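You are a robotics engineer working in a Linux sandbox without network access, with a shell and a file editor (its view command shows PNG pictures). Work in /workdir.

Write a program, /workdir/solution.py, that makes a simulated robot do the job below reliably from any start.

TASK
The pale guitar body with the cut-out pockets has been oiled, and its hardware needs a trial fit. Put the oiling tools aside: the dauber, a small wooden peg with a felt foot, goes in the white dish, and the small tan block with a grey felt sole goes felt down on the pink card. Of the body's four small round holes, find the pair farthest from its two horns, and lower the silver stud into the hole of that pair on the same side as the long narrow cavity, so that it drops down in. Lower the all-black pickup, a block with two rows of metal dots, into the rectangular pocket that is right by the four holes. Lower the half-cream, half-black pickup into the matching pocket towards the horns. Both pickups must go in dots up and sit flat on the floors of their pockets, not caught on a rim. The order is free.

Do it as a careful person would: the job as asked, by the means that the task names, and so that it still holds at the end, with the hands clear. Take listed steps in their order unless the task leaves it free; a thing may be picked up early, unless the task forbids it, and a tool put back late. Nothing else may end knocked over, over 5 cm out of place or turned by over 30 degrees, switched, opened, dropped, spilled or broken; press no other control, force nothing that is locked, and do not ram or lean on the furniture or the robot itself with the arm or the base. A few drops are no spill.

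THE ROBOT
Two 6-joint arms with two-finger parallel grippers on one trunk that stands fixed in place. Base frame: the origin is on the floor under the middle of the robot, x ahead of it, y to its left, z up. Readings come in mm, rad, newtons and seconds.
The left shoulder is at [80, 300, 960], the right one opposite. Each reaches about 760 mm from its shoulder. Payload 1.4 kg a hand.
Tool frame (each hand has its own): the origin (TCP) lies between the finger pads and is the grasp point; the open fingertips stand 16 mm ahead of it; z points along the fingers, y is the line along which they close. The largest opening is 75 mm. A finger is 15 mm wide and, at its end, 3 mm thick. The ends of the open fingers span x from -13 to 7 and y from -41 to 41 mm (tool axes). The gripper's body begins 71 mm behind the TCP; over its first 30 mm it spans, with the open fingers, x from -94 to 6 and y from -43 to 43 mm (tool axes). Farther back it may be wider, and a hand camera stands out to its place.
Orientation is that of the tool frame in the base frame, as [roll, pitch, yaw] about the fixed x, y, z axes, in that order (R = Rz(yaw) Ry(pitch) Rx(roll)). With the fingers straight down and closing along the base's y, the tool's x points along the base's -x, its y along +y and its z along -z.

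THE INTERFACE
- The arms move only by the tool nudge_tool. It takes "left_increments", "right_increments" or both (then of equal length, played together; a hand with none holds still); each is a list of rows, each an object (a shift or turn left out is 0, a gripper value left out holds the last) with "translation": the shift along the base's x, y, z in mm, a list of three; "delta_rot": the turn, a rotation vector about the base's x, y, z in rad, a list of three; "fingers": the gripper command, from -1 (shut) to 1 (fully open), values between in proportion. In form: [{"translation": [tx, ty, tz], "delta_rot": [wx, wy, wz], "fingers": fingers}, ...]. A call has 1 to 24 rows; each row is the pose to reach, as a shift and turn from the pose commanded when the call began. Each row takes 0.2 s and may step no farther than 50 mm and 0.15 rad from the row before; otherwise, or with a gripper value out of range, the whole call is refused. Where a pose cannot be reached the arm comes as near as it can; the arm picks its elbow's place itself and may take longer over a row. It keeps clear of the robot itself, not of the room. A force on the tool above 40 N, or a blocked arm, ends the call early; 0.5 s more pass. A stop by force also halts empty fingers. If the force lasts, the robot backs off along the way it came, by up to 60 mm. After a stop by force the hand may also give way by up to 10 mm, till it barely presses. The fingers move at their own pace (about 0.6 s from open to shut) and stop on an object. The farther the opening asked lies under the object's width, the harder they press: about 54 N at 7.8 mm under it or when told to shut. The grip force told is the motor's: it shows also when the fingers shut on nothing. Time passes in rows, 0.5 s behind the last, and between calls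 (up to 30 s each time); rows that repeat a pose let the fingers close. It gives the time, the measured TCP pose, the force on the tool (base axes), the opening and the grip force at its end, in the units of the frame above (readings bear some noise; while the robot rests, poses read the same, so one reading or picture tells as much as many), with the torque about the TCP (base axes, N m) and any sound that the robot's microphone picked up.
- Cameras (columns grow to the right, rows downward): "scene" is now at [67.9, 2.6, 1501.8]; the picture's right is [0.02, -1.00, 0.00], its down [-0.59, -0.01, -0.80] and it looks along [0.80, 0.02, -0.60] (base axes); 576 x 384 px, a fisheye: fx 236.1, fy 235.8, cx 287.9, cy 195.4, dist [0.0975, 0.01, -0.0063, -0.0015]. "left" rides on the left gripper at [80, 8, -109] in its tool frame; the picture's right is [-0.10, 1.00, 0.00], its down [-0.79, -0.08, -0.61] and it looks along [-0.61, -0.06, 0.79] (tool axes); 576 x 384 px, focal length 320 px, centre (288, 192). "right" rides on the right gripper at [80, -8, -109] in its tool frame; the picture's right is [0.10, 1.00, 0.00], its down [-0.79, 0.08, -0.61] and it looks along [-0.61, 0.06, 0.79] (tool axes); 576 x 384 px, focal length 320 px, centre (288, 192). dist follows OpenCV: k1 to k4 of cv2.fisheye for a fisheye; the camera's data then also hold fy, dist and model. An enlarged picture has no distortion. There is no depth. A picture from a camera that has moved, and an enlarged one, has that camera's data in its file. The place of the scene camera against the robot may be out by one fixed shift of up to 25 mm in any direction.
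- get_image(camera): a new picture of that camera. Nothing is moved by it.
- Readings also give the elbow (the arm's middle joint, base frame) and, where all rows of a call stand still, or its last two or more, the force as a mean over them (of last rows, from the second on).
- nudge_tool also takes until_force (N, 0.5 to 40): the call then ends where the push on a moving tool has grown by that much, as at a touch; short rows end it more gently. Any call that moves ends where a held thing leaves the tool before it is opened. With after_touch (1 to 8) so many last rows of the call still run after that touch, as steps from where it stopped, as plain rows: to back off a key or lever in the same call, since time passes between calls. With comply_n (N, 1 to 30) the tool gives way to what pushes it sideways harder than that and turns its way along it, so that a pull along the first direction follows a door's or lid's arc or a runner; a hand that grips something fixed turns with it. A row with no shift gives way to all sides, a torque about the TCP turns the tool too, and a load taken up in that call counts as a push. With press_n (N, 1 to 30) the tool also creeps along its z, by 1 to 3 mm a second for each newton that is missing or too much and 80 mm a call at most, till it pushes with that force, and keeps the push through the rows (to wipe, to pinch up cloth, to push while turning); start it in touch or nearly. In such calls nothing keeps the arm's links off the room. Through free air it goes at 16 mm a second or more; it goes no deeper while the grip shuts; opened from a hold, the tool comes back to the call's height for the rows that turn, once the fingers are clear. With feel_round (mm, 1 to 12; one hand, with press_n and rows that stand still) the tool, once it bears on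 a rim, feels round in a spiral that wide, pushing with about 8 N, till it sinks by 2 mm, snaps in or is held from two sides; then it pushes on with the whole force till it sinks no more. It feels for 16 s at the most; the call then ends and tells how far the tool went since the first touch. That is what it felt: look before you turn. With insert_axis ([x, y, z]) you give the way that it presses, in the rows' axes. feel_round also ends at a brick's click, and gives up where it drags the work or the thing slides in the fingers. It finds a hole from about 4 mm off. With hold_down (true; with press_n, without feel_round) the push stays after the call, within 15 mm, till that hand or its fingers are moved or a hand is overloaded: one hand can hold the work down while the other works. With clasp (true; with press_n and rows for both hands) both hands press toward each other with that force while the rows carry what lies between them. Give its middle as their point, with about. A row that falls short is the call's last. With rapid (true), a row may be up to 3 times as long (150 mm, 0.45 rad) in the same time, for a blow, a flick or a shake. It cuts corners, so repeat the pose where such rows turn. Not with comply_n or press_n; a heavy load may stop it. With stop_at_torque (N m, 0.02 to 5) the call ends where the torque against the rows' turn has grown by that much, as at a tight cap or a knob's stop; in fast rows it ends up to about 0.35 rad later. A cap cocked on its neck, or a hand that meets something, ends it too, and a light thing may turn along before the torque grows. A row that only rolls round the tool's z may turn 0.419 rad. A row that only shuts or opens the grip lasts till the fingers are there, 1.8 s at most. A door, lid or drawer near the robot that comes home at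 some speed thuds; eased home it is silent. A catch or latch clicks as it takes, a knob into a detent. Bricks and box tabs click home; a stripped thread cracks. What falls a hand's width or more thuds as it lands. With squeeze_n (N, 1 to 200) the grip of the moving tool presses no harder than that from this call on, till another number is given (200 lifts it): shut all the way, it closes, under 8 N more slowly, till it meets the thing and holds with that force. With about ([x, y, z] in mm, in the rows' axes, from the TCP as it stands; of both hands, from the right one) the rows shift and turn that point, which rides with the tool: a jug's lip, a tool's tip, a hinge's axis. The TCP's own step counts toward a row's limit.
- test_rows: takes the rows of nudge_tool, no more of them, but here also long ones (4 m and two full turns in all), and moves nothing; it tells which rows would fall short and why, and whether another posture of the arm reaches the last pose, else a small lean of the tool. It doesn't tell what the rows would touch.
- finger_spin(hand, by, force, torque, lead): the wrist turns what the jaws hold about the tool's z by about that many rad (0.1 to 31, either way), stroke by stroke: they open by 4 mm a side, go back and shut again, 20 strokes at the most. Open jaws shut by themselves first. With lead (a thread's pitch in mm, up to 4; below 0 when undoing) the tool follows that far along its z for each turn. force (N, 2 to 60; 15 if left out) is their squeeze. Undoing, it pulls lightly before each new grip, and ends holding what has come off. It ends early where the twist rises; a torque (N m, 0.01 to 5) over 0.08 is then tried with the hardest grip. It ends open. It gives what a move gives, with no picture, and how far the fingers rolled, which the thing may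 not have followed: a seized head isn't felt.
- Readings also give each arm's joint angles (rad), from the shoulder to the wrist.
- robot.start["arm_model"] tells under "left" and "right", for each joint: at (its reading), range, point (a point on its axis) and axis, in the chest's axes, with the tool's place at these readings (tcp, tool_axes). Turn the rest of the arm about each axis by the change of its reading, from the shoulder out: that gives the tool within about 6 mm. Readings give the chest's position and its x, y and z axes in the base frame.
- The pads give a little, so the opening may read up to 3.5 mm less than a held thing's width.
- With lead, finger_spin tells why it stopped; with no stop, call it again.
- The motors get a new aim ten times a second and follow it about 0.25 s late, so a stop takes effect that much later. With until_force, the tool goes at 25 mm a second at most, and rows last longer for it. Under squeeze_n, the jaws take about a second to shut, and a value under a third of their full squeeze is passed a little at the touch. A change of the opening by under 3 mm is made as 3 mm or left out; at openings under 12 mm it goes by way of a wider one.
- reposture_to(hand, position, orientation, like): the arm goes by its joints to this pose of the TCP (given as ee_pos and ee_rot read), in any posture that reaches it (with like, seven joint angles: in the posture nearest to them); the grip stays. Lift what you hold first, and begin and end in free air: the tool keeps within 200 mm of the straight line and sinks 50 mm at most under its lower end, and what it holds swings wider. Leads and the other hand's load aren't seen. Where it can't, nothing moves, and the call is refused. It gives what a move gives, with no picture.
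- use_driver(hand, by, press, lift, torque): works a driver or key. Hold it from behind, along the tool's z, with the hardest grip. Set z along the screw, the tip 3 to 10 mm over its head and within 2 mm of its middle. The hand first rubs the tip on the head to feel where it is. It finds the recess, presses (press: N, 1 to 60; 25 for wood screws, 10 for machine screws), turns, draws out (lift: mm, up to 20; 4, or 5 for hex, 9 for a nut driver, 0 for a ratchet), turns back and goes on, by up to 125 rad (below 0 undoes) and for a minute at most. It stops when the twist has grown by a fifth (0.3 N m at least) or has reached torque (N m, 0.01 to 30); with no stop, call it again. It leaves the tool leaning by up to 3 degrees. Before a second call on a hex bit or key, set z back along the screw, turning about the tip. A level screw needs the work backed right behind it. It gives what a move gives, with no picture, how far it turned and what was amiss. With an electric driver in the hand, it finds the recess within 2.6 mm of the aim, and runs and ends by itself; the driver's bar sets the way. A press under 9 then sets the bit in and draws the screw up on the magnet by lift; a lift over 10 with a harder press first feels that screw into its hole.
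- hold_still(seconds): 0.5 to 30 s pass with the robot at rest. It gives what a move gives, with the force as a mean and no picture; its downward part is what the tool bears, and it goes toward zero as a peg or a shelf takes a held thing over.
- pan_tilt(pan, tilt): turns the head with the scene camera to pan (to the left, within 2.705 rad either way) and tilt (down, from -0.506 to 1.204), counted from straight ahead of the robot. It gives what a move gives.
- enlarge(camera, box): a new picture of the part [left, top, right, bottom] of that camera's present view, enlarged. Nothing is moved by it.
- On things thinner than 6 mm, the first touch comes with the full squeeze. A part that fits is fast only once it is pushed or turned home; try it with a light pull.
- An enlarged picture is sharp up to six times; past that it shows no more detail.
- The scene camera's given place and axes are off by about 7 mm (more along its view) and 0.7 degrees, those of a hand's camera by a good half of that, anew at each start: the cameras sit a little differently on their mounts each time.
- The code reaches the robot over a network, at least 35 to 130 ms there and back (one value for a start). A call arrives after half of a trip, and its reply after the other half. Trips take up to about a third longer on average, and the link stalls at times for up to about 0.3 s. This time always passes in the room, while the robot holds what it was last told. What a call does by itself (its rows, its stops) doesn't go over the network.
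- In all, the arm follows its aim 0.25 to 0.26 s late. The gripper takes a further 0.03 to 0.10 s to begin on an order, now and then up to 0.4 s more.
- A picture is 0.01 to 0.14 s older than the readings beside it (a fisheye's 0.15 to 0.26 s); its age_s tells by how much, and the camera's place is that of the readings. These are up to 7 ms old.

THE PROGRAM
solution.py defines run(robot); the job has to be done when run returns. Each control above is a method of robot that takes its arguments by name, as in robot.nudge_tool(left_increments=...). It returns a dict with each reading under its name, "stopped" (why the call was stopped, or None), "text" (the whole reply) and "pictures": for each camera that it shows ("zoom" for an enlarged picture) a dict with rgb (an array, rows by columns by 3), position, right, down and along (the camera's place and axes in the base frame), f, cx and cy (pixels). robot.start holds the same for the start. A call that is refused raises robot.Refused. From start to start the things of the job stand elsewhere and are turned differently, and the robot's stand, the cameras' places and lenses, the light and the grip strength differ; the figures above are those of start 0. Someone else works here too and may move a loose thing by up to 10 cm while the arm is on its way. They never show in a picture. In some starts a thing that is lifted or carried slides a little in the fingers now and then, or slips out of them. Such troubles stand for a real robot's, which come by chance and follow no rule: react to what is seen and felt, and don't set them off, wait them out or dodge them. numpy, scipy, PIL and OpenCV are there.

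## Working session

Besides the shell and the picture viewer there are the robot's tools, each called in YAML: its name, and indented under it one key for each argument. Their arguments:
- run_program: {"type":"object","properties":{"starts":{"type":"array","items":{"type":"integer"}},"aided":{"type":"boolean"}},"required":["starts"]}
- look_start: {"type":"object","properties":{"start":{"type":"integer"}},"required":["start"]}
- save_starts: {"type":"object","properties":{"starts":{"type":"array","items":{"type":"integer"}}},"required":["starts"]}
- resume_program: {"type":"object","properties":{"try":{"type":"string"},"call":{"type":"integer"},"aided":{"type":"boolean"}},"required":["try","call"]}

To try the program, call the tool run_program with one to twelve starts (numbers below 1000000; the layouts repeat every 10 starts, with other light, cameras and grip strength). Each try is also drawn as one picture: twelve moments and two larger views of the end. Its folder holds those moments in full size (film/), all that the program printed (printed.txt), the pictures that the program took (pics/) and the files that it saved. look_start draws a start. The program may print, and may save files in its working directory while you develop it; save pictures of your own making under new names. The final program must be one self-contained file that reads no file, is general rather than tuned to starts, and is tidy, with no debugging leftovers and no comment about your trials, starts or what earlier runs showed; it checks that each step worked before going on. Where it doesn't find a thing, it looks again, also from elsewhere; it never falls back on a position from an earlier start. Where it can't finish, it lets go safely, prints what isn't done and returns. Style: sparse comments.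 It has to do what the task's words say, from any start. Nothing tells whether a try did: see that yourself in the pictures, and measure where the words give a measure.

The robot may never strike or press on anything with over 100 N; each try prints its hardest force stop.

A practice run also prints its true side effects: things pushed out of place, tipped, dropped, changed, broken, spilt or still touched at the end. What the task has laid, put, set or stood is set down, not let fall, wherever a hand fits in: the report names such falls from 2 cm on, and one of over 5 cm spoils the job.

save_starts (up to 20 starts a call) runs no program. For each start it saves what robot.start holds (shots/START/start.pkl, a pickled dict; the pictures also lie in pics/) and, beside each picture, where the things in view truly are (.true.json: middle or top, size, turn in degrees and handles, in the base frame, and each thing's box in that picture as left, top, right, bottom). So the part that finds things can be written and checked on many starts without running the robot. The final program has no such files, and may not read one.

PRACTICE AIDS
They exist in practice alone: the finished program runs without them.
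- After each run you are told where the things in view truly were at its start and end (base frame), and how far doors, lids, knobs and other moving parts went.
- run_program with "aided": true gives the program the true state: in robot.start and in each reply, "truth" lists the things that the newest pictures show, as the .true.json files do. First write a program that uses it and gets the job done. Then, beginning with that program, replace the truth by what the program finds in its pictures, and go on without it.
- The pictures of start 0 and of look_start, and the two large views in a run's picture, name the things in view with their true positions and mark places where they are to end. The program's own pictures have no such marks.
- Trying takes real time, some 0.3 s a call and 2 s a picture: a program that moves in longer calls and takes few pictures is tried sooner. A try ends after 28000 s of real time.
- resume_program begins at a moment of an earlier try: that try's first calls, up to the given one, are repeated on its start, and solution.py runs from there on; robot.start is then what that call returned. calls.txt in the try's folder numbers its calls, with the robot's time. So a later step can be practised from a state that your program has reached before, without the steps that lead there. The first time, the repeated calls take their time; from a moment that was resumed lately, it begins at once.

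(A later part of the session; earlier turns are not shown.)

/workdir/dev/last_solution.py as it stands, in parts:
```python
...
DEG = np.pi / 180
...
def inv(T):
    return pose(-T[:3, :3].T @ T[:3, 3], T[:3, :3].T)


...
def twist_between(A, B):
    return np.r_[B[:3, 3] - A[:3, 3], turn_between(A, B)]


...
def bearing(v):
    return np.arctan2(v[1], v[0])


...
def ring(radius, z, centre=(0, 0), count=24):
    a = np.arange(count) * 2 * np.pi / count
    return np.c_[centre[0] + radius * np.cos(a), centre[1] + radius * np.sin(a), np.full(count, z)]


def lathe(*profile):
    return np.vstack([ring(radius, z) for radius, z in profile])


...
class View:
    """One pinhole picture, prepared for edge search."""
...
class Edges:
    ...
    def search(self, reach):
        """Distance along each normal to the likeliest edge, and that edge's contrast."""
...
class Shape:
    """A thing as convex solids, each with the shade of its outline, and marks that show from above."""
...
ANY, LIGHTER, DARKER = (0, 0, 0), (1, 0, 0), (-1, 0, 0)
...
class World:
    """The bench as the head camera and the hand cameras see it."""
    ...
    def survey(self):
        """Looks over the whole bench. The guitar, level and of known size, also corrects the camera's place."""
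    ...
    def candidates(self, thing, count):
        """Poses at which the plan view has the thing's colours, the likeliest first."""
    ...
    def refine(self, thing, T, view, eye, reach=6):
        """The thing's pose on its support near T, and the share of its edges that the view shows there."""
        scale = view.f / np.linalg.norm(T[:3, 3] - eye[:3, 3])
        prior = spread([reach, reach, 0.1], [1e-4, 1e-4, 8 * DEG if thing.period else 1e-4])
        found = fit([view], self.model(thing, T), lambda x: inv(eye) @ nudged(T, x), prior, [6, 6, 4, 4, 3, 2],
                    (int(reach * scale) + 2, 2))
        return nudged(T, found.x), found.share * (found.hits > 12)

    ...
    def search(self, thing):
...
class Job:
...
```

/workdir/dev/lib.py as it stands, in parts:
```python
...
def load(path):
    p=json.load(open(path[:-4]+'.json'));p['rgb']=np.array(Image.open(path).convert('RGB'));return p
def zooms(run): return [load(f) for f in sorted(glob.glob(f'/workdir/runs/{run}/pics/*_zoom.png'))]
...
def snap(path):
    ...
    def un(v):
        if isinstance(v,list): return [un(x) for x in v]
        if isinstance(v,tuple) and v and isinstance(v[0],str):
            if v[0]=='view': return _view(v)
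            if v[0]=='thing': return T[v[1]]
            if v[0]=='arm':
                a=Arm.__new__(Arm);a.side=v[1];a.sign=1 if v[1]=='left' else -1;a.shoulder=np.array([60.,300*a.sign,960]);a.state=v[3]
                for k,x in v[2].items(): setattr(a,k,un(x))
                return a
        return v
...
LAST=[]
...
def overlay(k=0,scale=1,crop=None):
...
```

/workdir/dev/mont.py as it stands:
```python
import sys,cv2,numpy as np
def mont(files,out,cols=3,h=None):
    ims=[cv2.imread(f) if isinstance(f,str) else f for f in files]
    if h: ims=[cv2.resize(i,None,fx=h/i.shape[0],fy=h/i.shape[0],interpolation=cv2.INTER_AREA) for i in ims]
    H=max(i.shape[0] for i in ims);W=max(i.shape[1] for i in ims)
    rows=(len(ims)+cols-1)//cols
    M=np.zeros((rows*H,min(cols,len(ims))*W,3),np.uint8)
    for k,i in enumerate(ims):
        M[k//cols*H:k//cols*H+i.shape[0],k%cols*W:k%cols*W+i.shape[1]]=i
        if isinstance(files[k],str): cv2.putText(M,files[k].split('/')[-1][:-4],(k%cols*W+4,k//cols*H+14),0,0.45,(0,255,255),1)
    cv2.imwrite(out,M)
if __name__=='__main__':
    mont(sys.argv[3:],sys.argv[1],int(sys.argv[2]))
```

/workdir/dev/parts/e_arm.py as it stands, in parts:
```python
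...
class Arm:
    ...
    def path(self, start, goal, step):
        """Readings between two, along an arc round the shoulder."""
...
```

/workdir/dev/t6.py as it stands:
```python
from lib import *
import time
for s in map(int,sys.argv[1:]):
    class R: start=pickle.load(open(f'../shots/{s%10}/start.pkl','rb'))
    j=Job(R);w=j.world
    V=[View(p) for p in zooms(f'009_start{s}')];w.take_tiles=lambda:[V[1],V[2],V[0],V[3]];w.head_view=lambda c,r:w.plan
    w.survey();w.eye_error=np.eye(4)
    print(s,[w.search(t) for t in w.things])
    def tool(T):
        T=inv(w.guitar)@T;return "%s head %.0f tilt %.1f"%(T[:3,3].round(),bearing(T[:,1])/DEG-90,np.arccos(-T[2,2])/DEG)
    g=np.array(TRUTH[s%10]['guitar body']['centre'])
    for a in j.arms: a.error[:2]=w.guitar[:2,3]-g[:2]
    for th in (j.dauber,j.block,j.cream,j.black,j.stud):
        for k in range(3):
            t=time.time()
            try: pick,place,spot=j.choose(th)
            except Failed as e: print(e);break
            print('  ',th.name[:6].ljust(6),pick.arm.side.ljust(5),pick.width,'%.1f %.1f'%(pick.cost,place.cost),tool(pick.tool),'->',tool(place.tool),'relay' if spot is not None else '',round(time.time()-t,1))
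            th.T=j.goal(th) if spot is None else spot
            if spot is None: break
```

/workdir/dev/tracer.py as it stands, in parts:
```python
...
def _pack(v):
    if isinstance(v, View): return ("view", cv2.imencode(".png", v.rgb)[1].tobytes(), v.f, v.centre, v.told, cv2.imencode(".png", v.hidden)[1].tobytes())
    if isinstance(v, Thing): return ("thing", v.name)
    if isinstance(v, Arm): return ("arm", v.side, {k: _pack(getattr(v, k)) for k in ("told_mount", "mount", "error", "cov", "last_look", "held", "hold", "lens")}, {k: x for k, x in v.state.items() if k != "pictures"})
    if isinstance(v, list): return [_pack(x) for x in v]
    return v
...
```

View /workdir/runs/013_start21/film.png

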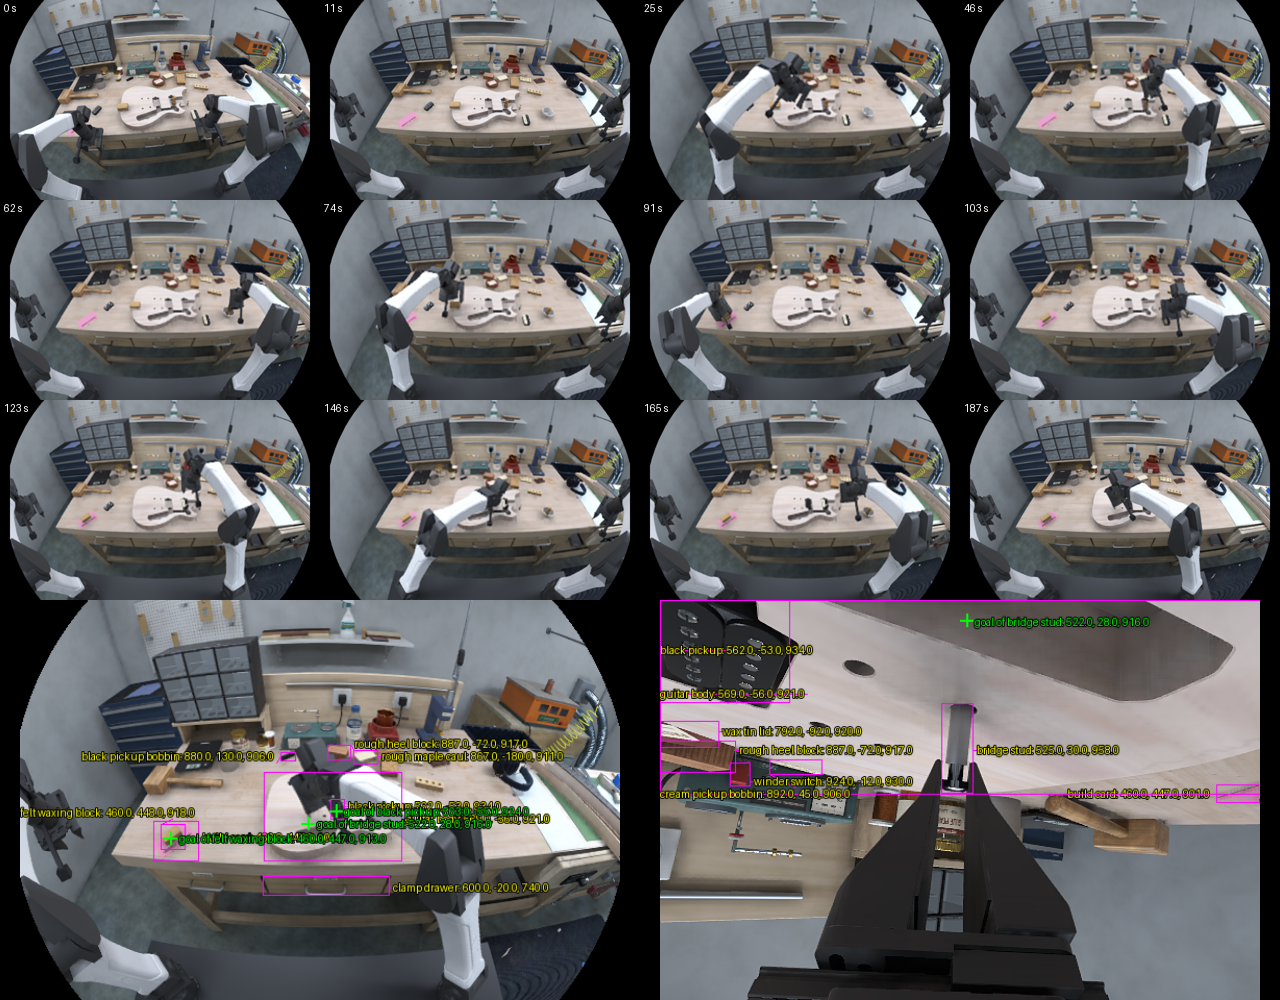

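```bash
cd /workdir/dev; python3 t6.py 20 21 22 23 24 25 26 27 28 29 2>&1 | cut -c1-170; nproc; python3 - <<'E'
import pickle
T=pickle.load(open('truth.pkl','rb'))
print(T[0].keys())
for k in range(10):
    print(k,{n:([round(x) for x in v['centre'][:2]],v.get('turn')) for n,v in T[k].items() if n in ('black pickup','white oil dish','pink card','blank card') or 'card' in n})
E
```

```text
20 [True, True, True, True, True, True, True]
   dauber right 17.5 0.2 0.2 [ -13. -107.   26.] head 12 tilt 47.5 -> [  41. -299.   18.] head -7 tilt 47.5  0.2
   felt b left  59 0.1 0.2 [-41. 198.  28.] head -1 tilt 35.0 -> [-127.  504.  -12.] head -19 tilt 35.0  0.4
   cream  right 34 0.1 0.1 [-117. -212.  -18.] head -0 tilt 40.0 -> [ -9. -97.  18.] head 1 tilt 40.0  0.1
   black  left  66 0.7 0.7 [-59. 322. -19.] head 21 tilt 45.0 -> [-149.  -85.  -19.] head -31 tilt 45.0 relay 0.3
   black  right 34 0.5 0.3 [-147.  -93.  -19.] head 59 tilt 50.0 -> [-11.   1.  17.] head 1 tilt 50.0  0.1
   stud   right 13 0.2 0.3 [ -28. -194.   -5.] head 3 tilt 47.5 -> [-52.  82.  37.] head 31 tilt 47.5  0.2
21 [True, True, True, True, True, True, True]
   dauber right 17.5 0.0 0.0 [ -12. -107.   27.] head 15 tilt 30.0 -> [ -77. -361.   20.] head -15 tilt 30.0  0.6
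   felt b left  59 0.0 0.1 [-41. 198.  28.] head -1 tilt 30.0 -> [-106.  502.  -12.] head 47 tilt 30.0  1.0
   cream  right 34 0.0 0.0 [-117. -212.  -17.] head -0 tilt 32.5 -> [ -8. -97.  19.] head 1 tilt 32.5  0.2
   black  left  66 0.9 0.5 [ -0. 380. -17.] head 58 tilt 32.5 -> [-151.  -57.  -17.] head -30 tilt 32.5 relay 0.5
   black  right 34 0.2 0.1 [-149.  -64.  -18.] head 60 tilt 40.0 -> [-10.   2.  18.] head 1 tilt 40.0  0.1
   stud   right 13 0.1 0.1 [ -27. -194.   -4.] head 6 tilt 40.0 -> [-52.  82.  38.] head 35 tilt 40.0  0.3
22 [True, True, True, True, True, True, True]
   dauber right 17.5 0.0 0.0 [ -12. -107.   27.] head 16 tilt 30.0 -> [ -40. -362.   20.] head -13 tilt 30.0  0.4
   felt b left  59 0.0 0.0 [-41. 198.  28.] head -1 tilt 30.0 -> [-26. 491. -12.] head 30 tilt 30.0  0.8
   cream  right 34 0.0 0.0 [-117. -212.  -17.] head -0 tilt 32.5 -> [ -8. -97.  19.] head 1 tilt 32.5  0.1
   black  left  34 1.0 1.2 [-96. 365. -20.] head 41 tilt 55.0 -> [-11.   1.  16.] head 1 tilt 55.0  0.1
   stud   right 13 0.1 0.1 [ -27. -194.   -4.] head 6 tilt 40.0 -> [-52.  82.  38.] head 35 tilt 40.0  0.4
23 [True, True, True, True, True, True, True]
   dauber right 17.5 0.1 0.1 [ -13. -108.   26.] head 18 tilt 42.5 -> [   7. -325.   19.] head -2 tilt 42.5  0.3
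   felt b left  59 0.0 0.0 [-41. 198.  28.] head -1 tilt 32.5 -> [-131.  374.  -12.] head 17 tilt 32.5  0.4
   cream  right 34 0.2 0.2 [-118. -212.  -19.] head -1 tilt 45.0 -> [ -9. -97.  17.] head 1 tilt 45.0  0.1
   black  left  34 1.5 1.5 [-24. 410. -20.] head 5 tilt 55.0 -> [-11.   1.  16.] head 1 tilt 55.0  0.1
   stud   right 13 0.4 0.4 [ -28. -194.   -6.] head 11 tilt 55.0 -> [-52.  82.  36.] head 35 tilt 55.0  0.2
24 [True, True, True, True, True, True, True]
   dauber right 17.5 0.1 0.1 [ -13. -108.   26.] head 18 tilt 42.5 -> [ -31. -392.   19.] head -12 tilt 42.5  0.3
   felt b left  59 0.0 0.6 [-41. 198.  28.] head -1 tilt 32.5 -> [-113.  418.  -12.] head 82 tilt 32.5  0.6
   cream  right 34 0.1 0.2 [-118. -212.  -19.] head -0 tilt 45.0 -> [ -9. -97.  17.] head 1 tilt 45.0  0.1
   black  left  34 1.6 1.3 [-29. 266. -20.] head 4 tilt 55.0 -> [-11.   1.  16.] head 1 tilt 55.0  0.1
   stud   right 13 0.4 0.4 [ -28. -194.   -6.] head 9 tilt 55.0 -> [-52.  82.  36.] head 36 tilt 55.0  0.2
25 [True, True, True, True, True, True, True]
   dauber right 17.5 0.0 0.0 [ -12. -107.   27.] head 14 tilt 35.0 -> [  12. -374.   19.] head -14 tilt 35.0  0.3
   felt b left  59 0.0 0.6 [-40. 198.  28.] head -1 tilt 30.0 -> [-125.  482.  -12.] head 86 tilt 30.0  0.7
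   cream  right 34 0.0 0.0 [-117. -212.  -17.] head -0 tilt 32.5 -> [ -8. -97.  19.] head 1 tilt 32.5  0.1
   black  left  34 1.0 1.2 [-102.  369.  -20.] head 37 tilt 55.0 -> [-11.   1.  16.] head 1 tilt 55.0  0.1
   stud   right 13 0.1 0.1 [ -27. -194.   -4.] head 5 tilt 40.0 -> [-52.  82.  38.] head 34 tilt 40.0  0.4
26 [True, True, True, True, True, True, True]
   dauber right 17.5 0.1 0.1 [ -13. -107.   26.] head 10 tilt 40.0 -> [   8. -276.   19.] head -8 tilt 40.0  0.5
   felt b left  59 0.1 0.1 [-42. 197.  27.] head -1 tilt 40.0 -> [ 14. 456. -13.] head -2 tilt 40.0  0.9
   cream  right 34 0.0 0.0 [-117. -212.  -18.] head -0 tilt 37.5 -> [ -9. -97.  18.] head 1 tilt 37.5  0.2
   black  left  66 0.8 0.8 [ 64. 338. -19.] head -20 tilt 50.0 -> [-152.  -56.  -19.] head -30 tilt 50.0 relay 0.9
   black  right 34 0.3 0.2 [-149.  -65.  -19.] head 60 tilt 45.0 -> [-11.   1.  17.] head 1 tilt 45.0  0.2
   stud   right 13 0.1 0.1 [ -28. -194.   -5.] head 1 tilt 45.0 -> [-52.  83.  37.] head 29 tilt 45.0  0.5
27 [True, True, True, True, True, True, True]
   dauber right 17.5 0.0 0.0 [ -12. -107.   27.] head 15 tilt 30.0 -> [ -81. -337.   20.] head -13 tilt 30.0  0.2
   felt b left  59 0.0 0.2 [-40. 198.  28.] head -1 tilt 30.0 -> [-85. 509. -12.] head -24 tilt 30.0  0.5
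no arm can bring the cream and black pickup to its place
   black  left  34 1.0 0.9 [ 40. 298. -20.] head 12 tilt 55.0 -> [-11.   1.  16.] head 1 tilt 55.0  0.1
   stud   right 13 0.1 0.1 [ -27. -194.   -4.] head 5 tilt 40.0 -> [-52.  82.  38.] head 35 tilt 40.0  0.2
28 [True, True, True, True, True, True, True]
   dauber right 17.5 0.0 0.0 [ -12. -108.   27.] head 19 tilt 35.0 -> [   4. -442.   19.] head -17 tilt 35.0  0.3
   felt b left  59 0.0 0.0 [-40. 198.  28.] head -1 tilt 30.0 -> [-123.  312.  -12.] head -15 tilt 30.0  0.6
   cream  right 34 0.0 0.1 [-117. -212.  -18.] head -0 tilt 35.0 -> [ -9. -97.  18.] head 1 tilt 35.0  0.1
   black  left  34 0.7 0.4 [ -9. 363. -19.] head -60 tilt 50.0 -> [-11.   1.  17.] head 1 tilt 50.0  0.1
   stud   right 13 0.2 0.2 [ -28. -194.   -5.] head 10 tilt 47.5 -> [-52.  82.  37.] head 38 tilt 47.5  0.3
29 [True, True, True, True, True, True, True]
   dauber right 17.5 0.0 0.0 [ -12. -107.   27.] head 14 tilt 30.0 -> [ -31. -313.   20.] head -9 tilt 30.0  0.3
   felt b left  59 0.0 0.6 [-40. 198.  28.] head -1 tilt 30.0 -> [-119.  547.  -12.] head -44 tilt 30.0  0.8
   cream  right 34 0.0 0.0 [-117. -212.  -17.] head -0 tilt 32.5 -> [ -8. -97.  19.] head 1 tilt 32.5  0.1
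   black  left  34 0.9 2.2 [-98. 351. -19.] head -70 tilt 52.5 -> [-11.   1.  17.] head 1 tilt 52.5  0.1
   stud   right 13 0.1 0.1 [ -27. -194.   -4.] head 4 tilt 40.0 -> [-52.  82.  38.] head 34 tilt 40.0  0.5
2
dict_keys(['lower tailpiece hole', 'felt oil dauber', 'white oil dish', 'felt waxing block', 'build card', 'black pickup', 'bridge pickup pocket', 'cream striped pickup', 'neck pickup pocket', 'tool drawer', 'hardware drawer', 'drilled stud holder', 'guitar body', 'clamp drawer', 'bridge stud'])
0 {'white oil dish': ([670, -356], None), 'build card': ([491, 444], None), 'black pickup': ([562, 267], None)}
1 {'build card': ([460, 447], None), 'black pickup': ([567, 328], None), 'white oil dish': ([501, -419], None)}
2 {'black pickup': ([474, 311], None), 'build card': ([542, 436], None), 'white oil dish': ([538, -420], None)}
3 {'white oil dish': ([636, -332], None), 'build card': ([488, 367], None), 'black pickup': ([597, 404], None)}
4 {'build card': ([502, 415], None), 'black pickup': ([593, 260], None), 'white oil dish': ([599, -400], None)}
5 {'white oil dish': ([591, -431], None), 'build card': ([439, 428], None), 'black pickup': ([468, 315], None)}
6 {'build card': ([633, 349], None), 'black pickup': ([686, 230], None), 'white oil dish': ([636, -383], None)}
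7 {'white oil dish': ([497, -395], None), 'build card': ([482, 449], None), 'black pickup': ([612, 243], None)}
8 {'white oil dish': ([584, -450], None), 'build card': ([447, 302], None), 'black pickup': ([559, 351], None)}
9 {'white oil dish': ([547, -370], None), 'build card': ([447, 485], None), 'black pickup': ([469, 287], None)}
```

```bash
cd /workdir/dev; ls ../runs/01*/fit_*thing* | wc -l; grep -l "thing white dish" ../runs/*/trace.txt; grep "thing white dish" ../runs/*/trace.txt | cut -c1-150; cat > t7.py <<'E'
from lib import *
name,w,a,kw=snap('../runs/013_start21/snap_020.pkl')
try: getattr(w,name)(*a,**kw)
except Failed as e: print(e)
print(LAST[3].share)
im=overlay(0,3,True); raw=cv2.resize(LAST[0][0].rgb[...,::-1],None,fx=1.5,fy=1.5)
cv2.imwrite('../m0.png',im);cv2.imwrite('../m1.png',raw)
E
python3 t7.py; cd ..; python3 dev/mont.py m.png 2 m0.png m1.png
cat > dev/t8.py <<'E'
from lib import *
s=27
class R: start=pickle.load(open(f'../shots/{s%10}/start.pkl','rb'))
j=Job(R);w=j.world
V=[View(p) for p in zooms(f'009_start{s}')];w.take_tiles=lambda:[V[1],V[2],V[0],V[3]];w.head_view=lambda c,r:w.plan
w.survey();w.eye_error=np.eye(4)
for t in w.things:
    w.search(t);T=inv(w.guitar)@t.T;print(t.name,T[:3,3],bearing(T[:,0])/DEG)
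print([(round(m,2),(inv(w.guitar)@T)[:3,3].round(),round(w.refine(j.cream,T,w.plan,w.plan.told)[1],2)) for m,T in w.candidates(j.cream,5)])
cv2.imwrite('../m2.png',w.plan.rgb[::-1,::-1,::-1])
E
cd dev; python3 t8.py
```

```text
41
../runs/010_start21/trace.txt
../runs/011_start21/trace.txt
../runs/012_start21/trace.txt
../runs/013_start21/trace.txt
../runs/010_start21/trace.txt:  thing white dish #19 share 0.62 hits 98 moved(cam) [-0.1  0.7 -1.3] [ 0.   0.  -0.1] [ -72.2 -360.9  -42. ] yaw -0.3 l
../runs/011_start21/trace.txt:  thing white dish #19 share 0.60 hits 96 moved(cam) [ 0.2  0.8 -0.8] [ 0.  -0.  -0.1] [ -72.2 -361.   -42. ] yaw -0.3 l
../runs/012_start21/trace.txt:  thing white dish #19 share 0.49 hits 80 moved(cam) [-0.6  0.  -1.6] [-0.  -0.  -0.1] [ -72.9 -362.   -42. ] yaw -0.3 l
../runs/013_start21/trace.txt:  thing white dish #20 share 0.64 hits 100 moved(cam) [ 0.4  0.7 -0.2] [ 0.1  0.  -0. ] [ -72.  -360.8  -42. ] yaw -0.3 
dauber [  -7.39 -106.04  -31.  ] -0.05946512512448003
felt block [-35.69 197.56  -0.  ] 88.71179914285858
cream and black pickup [ 46.27 299.01 -42.  ] 12.128399373411865
black pickup [ 46.27 299.02 -42.  ] 12.134480837309985
stud [ -21.85 -193.34  -42.  ] -0.05946960384929777
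white dish [ -76.4  -337.76  -41.99] -0.05947419387129712
pink card [-80.9  506.76 -42.01] 65.98856066780473
[(np.float32(0.85), array([-112., -212.,  -42.]), 0.85), (np.float32(0.64), array([-132., -212.,  -42.]), 0.52), (np.float32(0.49), array([ -92., -212.,  -42.]), 0.47), (np.float32(0.47), array([-152., -212.,  -42.]), 0.34), (np.float32(0.46), array([ 40., 308., -42.]), 0.94)]Traceback (most recent call last):
  File "/workdir/dev/t7.py", line 3, in <module>
    try: getattr(w,name)(*a,**kw)
         ~~~~~~~~~~~~~~~^^^^^^^^^
  File "/workdir/dev/parts/f_world.py", line 236, in sight_thing
    distance = np.linalg.norm(thing.T[:3, 3] - (arm.tool @ arm.mount)[:3, 3])
                                                ^^^^^^^^
  File "/workdir/dev/parts/e_arm.py", line 61, in tool
    return self.corrected(self.reading)
           ~~~~~~~~~~~~~~^^^^^^^^^^^^^^
  File "/workdir/dev/parts/e_arm.py", line 117, in corrected
    return self.corrector(reading)(self.error)
           ~~~~~~~~~~~~~~~~~~~~~~~^^^^^^^^^^^^
  File "/workdir/dev/parts/e_arm.py", line 112, in corrected
    twist = np.r_[self.play, error[6:10], 0] @ screws + error[10] * droop + near * error[17:]
                  ^^^^^^^^^
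AttributeError: 'Arm' object has no attribute 'play'
```

View /workdir/m.png

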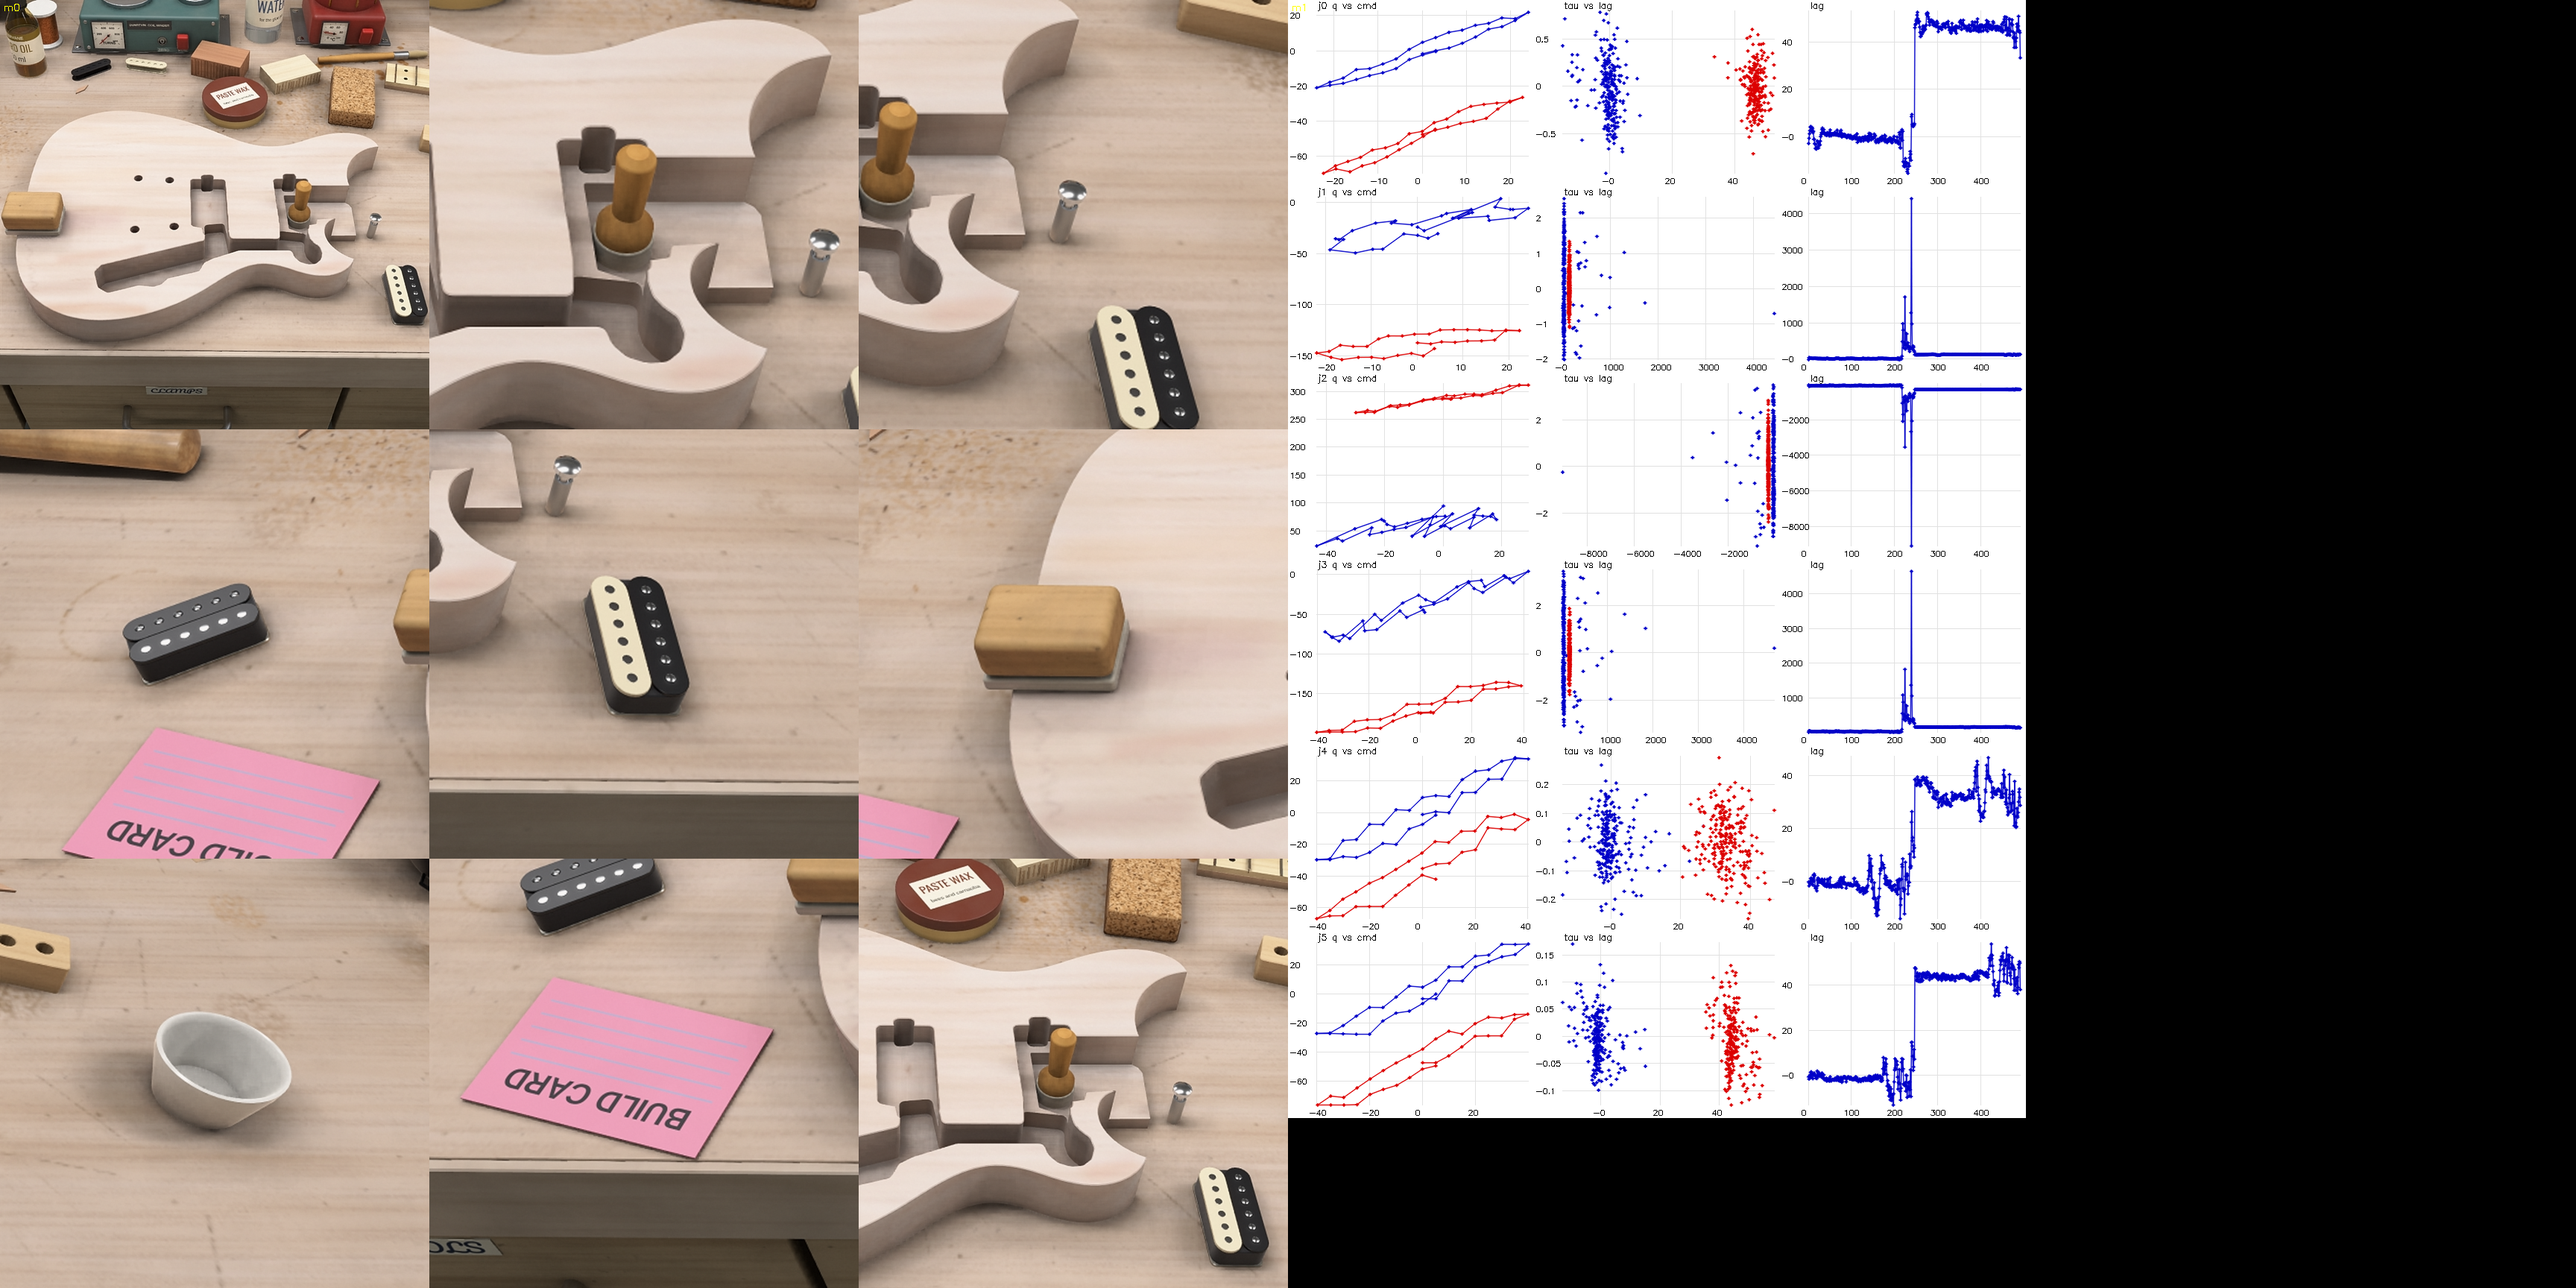

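View /workdir/m2.png

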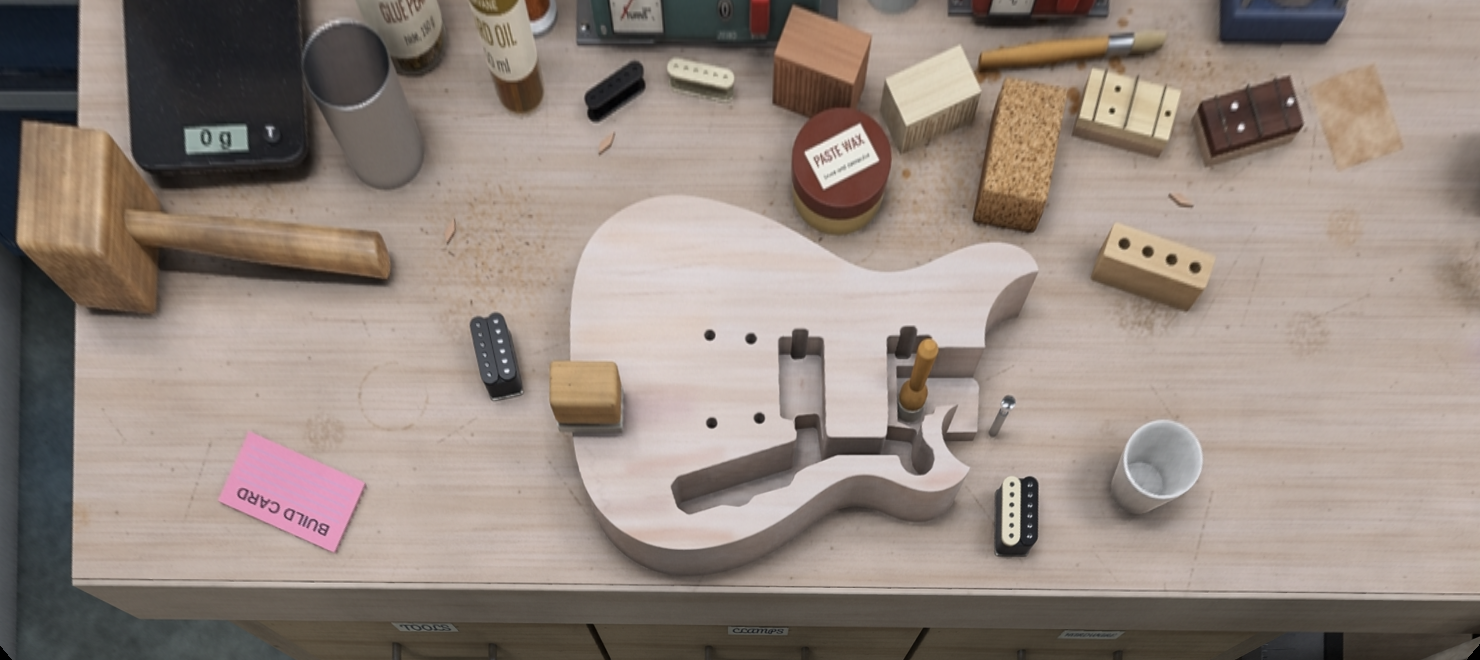

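```bash
cd /workdir/dev; sed -i 's/a.state=v\[3\]$/a.state=v[3];a.play=0.;a.slack=np.zeros(6)/' lib.py; sed -i 's/"last_look", "held"/"last_look", "play", "held"/' tracer.py; python3 t7.py; cd ..; python3 dev/mont.py m.png 2 m0.png m1.png
```

```text
0.6410256410256411
```

View /workdir/m.png

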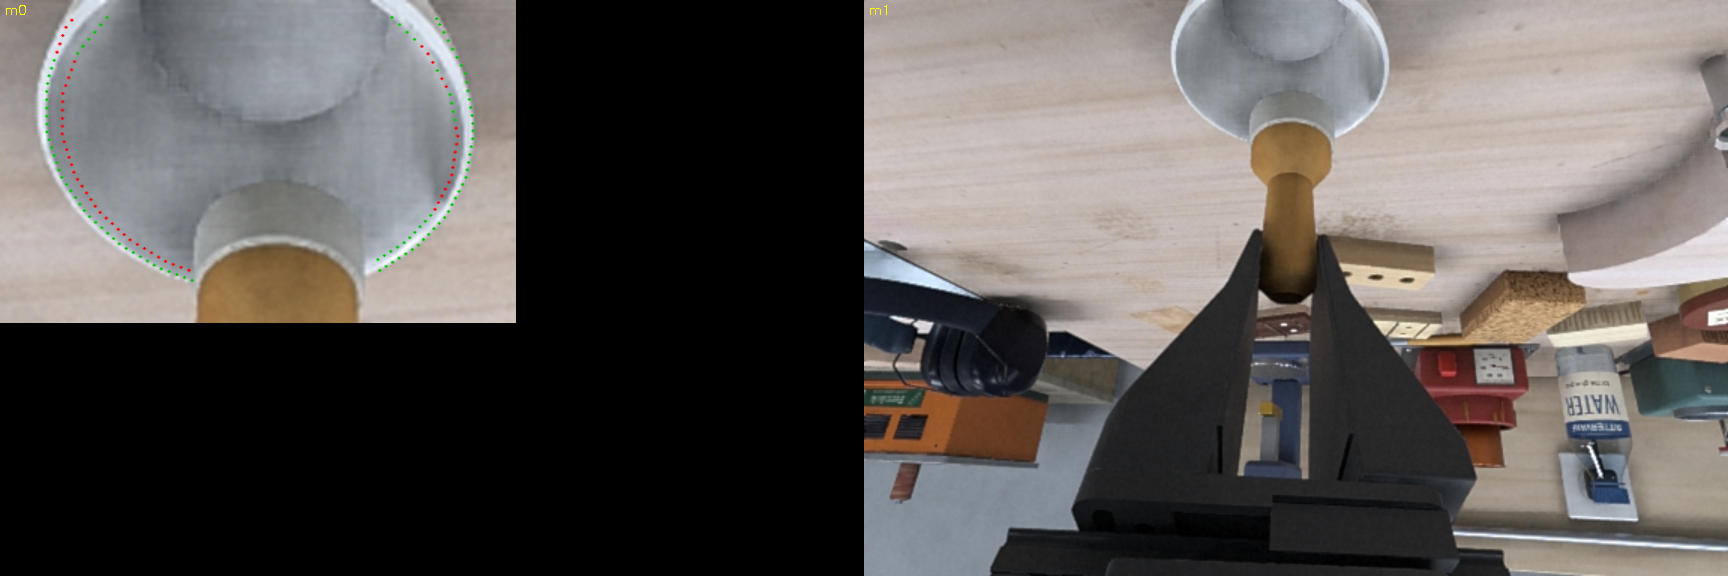

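```bash
cd /workdir/dev; ls ../runs/01[0-3]_start21/snap_0{19,20}.pkl 2>/dev/null; cat > t7.py <<'E'
from lib import *
for ro,ri,sh in [(36.8,34.2,ANY),(36.8,35.3,(-.5,.4,.8)),(37.3,35.6,(-.5,.4,.8)),(37.6,35.8,(-.5,.4,.8)),(37.6,35.4,(-.5,.4,.8)),(38,36,(-.5,.4,.8)),(37.3,35.6,(-.3,.6,.8)),(37.3,35.6,(0,.6,.8))]:
    shape=Shape([(np.vstack([ring(26.4,0,count=48),ring(ro,33,count=48),ring(ro,36.3,count=48)]), sh)], [(ring(ri, 36.3,count=48), LIGHTER)])
    name,w,a,kw=snap('../runs/013_start21/snap_020.pkl')
    a[1].shape=shape
    try: getattr(w,name)(*a,**kw)
    except Failed as e: print(e)
    out=[LAST[3].share];d=twist_between(LAST[4],LAST[2])[:3]
    if ro==37.3 and sh[0]==-.5: cv2.imwrite('../m0.png',overlay(0,3,True))
    for s in (21,22,23,24,25,26,27,28,29,20):
        V=[View(p) for p in zooms(f'009_start{s}')];w=World(None);w.take_tiles=lambda:[V[1],V[2],V[0],V[3]];w.head_view=lambda c,r:w.plan
        key=f'/tmp/w{s}.pkl'
        if os.path.exists(key): w.guitar,w.plan,T=pickle.load(open(key,'rb'))
        else:
            w.survey();w.eye_error=np.eye(4);w.search(w.things[5]);T=w.things[5].T;pickle.dump((w.guitar,w.plan,T),open(key,'wb'))
        th=w.things[5];th.shape=shape
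        out.append(w.refine(th,T,w.plan,w.plan.told)[1])
        if s==21 and ro==37.3 and sh[0]==-.5: cv2.imwrite('../m1.png',overlay(0,4,True))
    print(ro,ri,sh,np.round(out,2),d)
E
python3 t7.py; cd ..; python3 dev/mont.py m.png 2 m0.png m1.png
```

```text
../runs/013_start21/snap_019.pkl
../runs/013_start21/snap_020.pkl
36.8 34.2 (0, 0, 0) [0.58 0.93 0.95 0.94 0.94 0.93 0.92 0.95 0.97 0.95 0.92] [ 0.45  0.47 -0.08]
36.8 35.3 (-0.5, 0.4, 0.8) [0.97 0.66 0.6  0.6  0.62 0.6  0.61 0.69 0.64 0.61 0.61] [-0.43  1.81 -2.63]
37.3 35.6 (-0.5, 0.4, 0.8) [0.97 0.63 0.49 0.54 0.48 0.47 0.46 0.56 0.6  0.58 0.5 ] [-0.44  1.03 -0.94]
37.6 35.8 (-0.5, 0.4, 0.8) [0.96 0.44 0.42 0.42 0.43 0.39 0.4  0.47 0.43 0.44 0.39] [-0.44  0.54  0.17]
37.6 35.4 (-0.5, 0.4, 0.8) [0.89 0.56 0.47 0.52 0.55 0.43 0.45 0.56 0.6  0.6  0.42] [-0.52  0.68 -0.42]
38 36 (-0.5, 0.4, 0.8) [0.94 0.39 0.36 0.37 0.38 0.34 0.37 0.41 0.36 0.39 0.34] [-0.48 -0.08  1.49]
37.3 35.6 (-0.3, 0.6, 0.8) [0.97 0.54 0.48 0.55 0.45 0.43 0.45 0.5  0.53 0.57 0.47] [-0.44  1.01 -0.91]
37.3 35.6 (0, 0.6, 0.8) [0.93 0.38 0.33 0.3  0.32 0.31 0.32 0.39 0.36 0.34 0.28] [-0.4   1.   -1.14]
```

View /workdir/m.png

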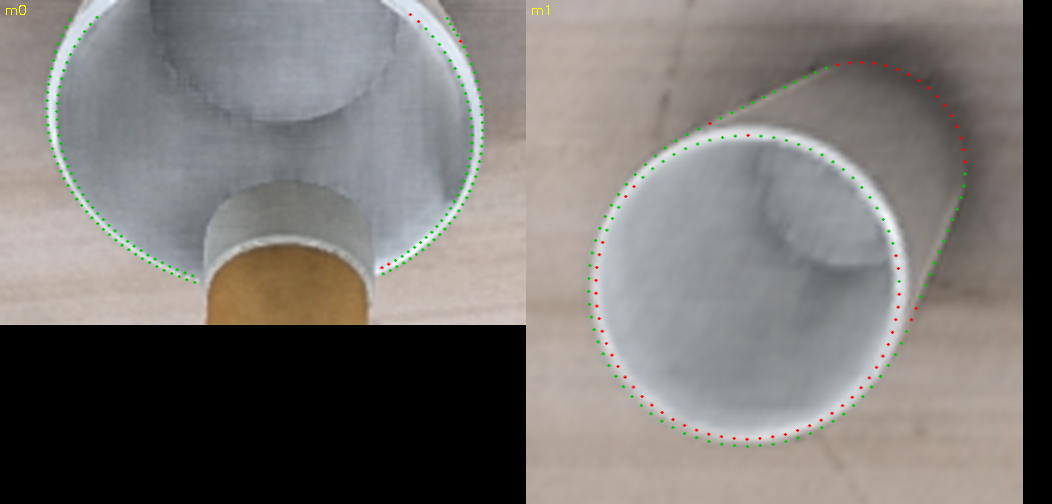

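```bash
cd /workdir/dev; python3 - <<'E'
s=open('t7.py').read()
import re
s=s.replace(s[s.index('for ro,ri,sh in'):s.index("    name,w,a,kw")],"""for ro,ri,sh in [(36.8,0,DARKER),(37.3,0,(-.8,.3,.5)),(37.,0,(-.8,.3,.5)),(36.8,0,(-.8,.3,.5)),(37.,1,(-.8,.3,.5))]:
    shape=Shape([(lathe((26.4,0),(36,31)), ANY),(lathe((ro+.5,31),(ro+.5,36.3)),None)], [(ring(ro, 36.3,count=48), sh)]+[(ring(34.8,36.3,count=48),LIGHTER)]*ri)
""").replace("sh[0]==-.5","1")
open('t7.py','w').write(s)
E
python3 t7.py
```

```text
36.8 0 (-1, 0, 0) [0.99 0.91 0.97 0.93 0.91 0.96 0.92 0.94 0.96 0.92 0.93] [-0.43  1.96 -3.41]
37.3 0 (-0.8, 0.3, 0.5) [1.   0.9  0.97 0.93 0.93 0.95 0.92 0.95 0.96 0.92 0.93] [-0.46  1.05 -1.28]
37.0 0 (-0.8, 0.3, 0.5) [1.   0.9  0.96 0.93 0.92 0.96 0.92 0.95 0.96 0.92 0.93] [-0.45  1.6  -2.56]
36.8 0 (-0.8, 0.3, 0.5) [1.   0.91 0.97 0.93 0.92 0.95 0.92 0.95 0.96 0.91 0.93] [-0.44  1.97 -3.42]
37.0 1 (-0.8, 0.3, 0.5) [0.97 0.9  0.88 0.94 0.94 0.83 0.86 0.94 0.95 0.93 0.87] [-0.47  1.78 -3.03]
```

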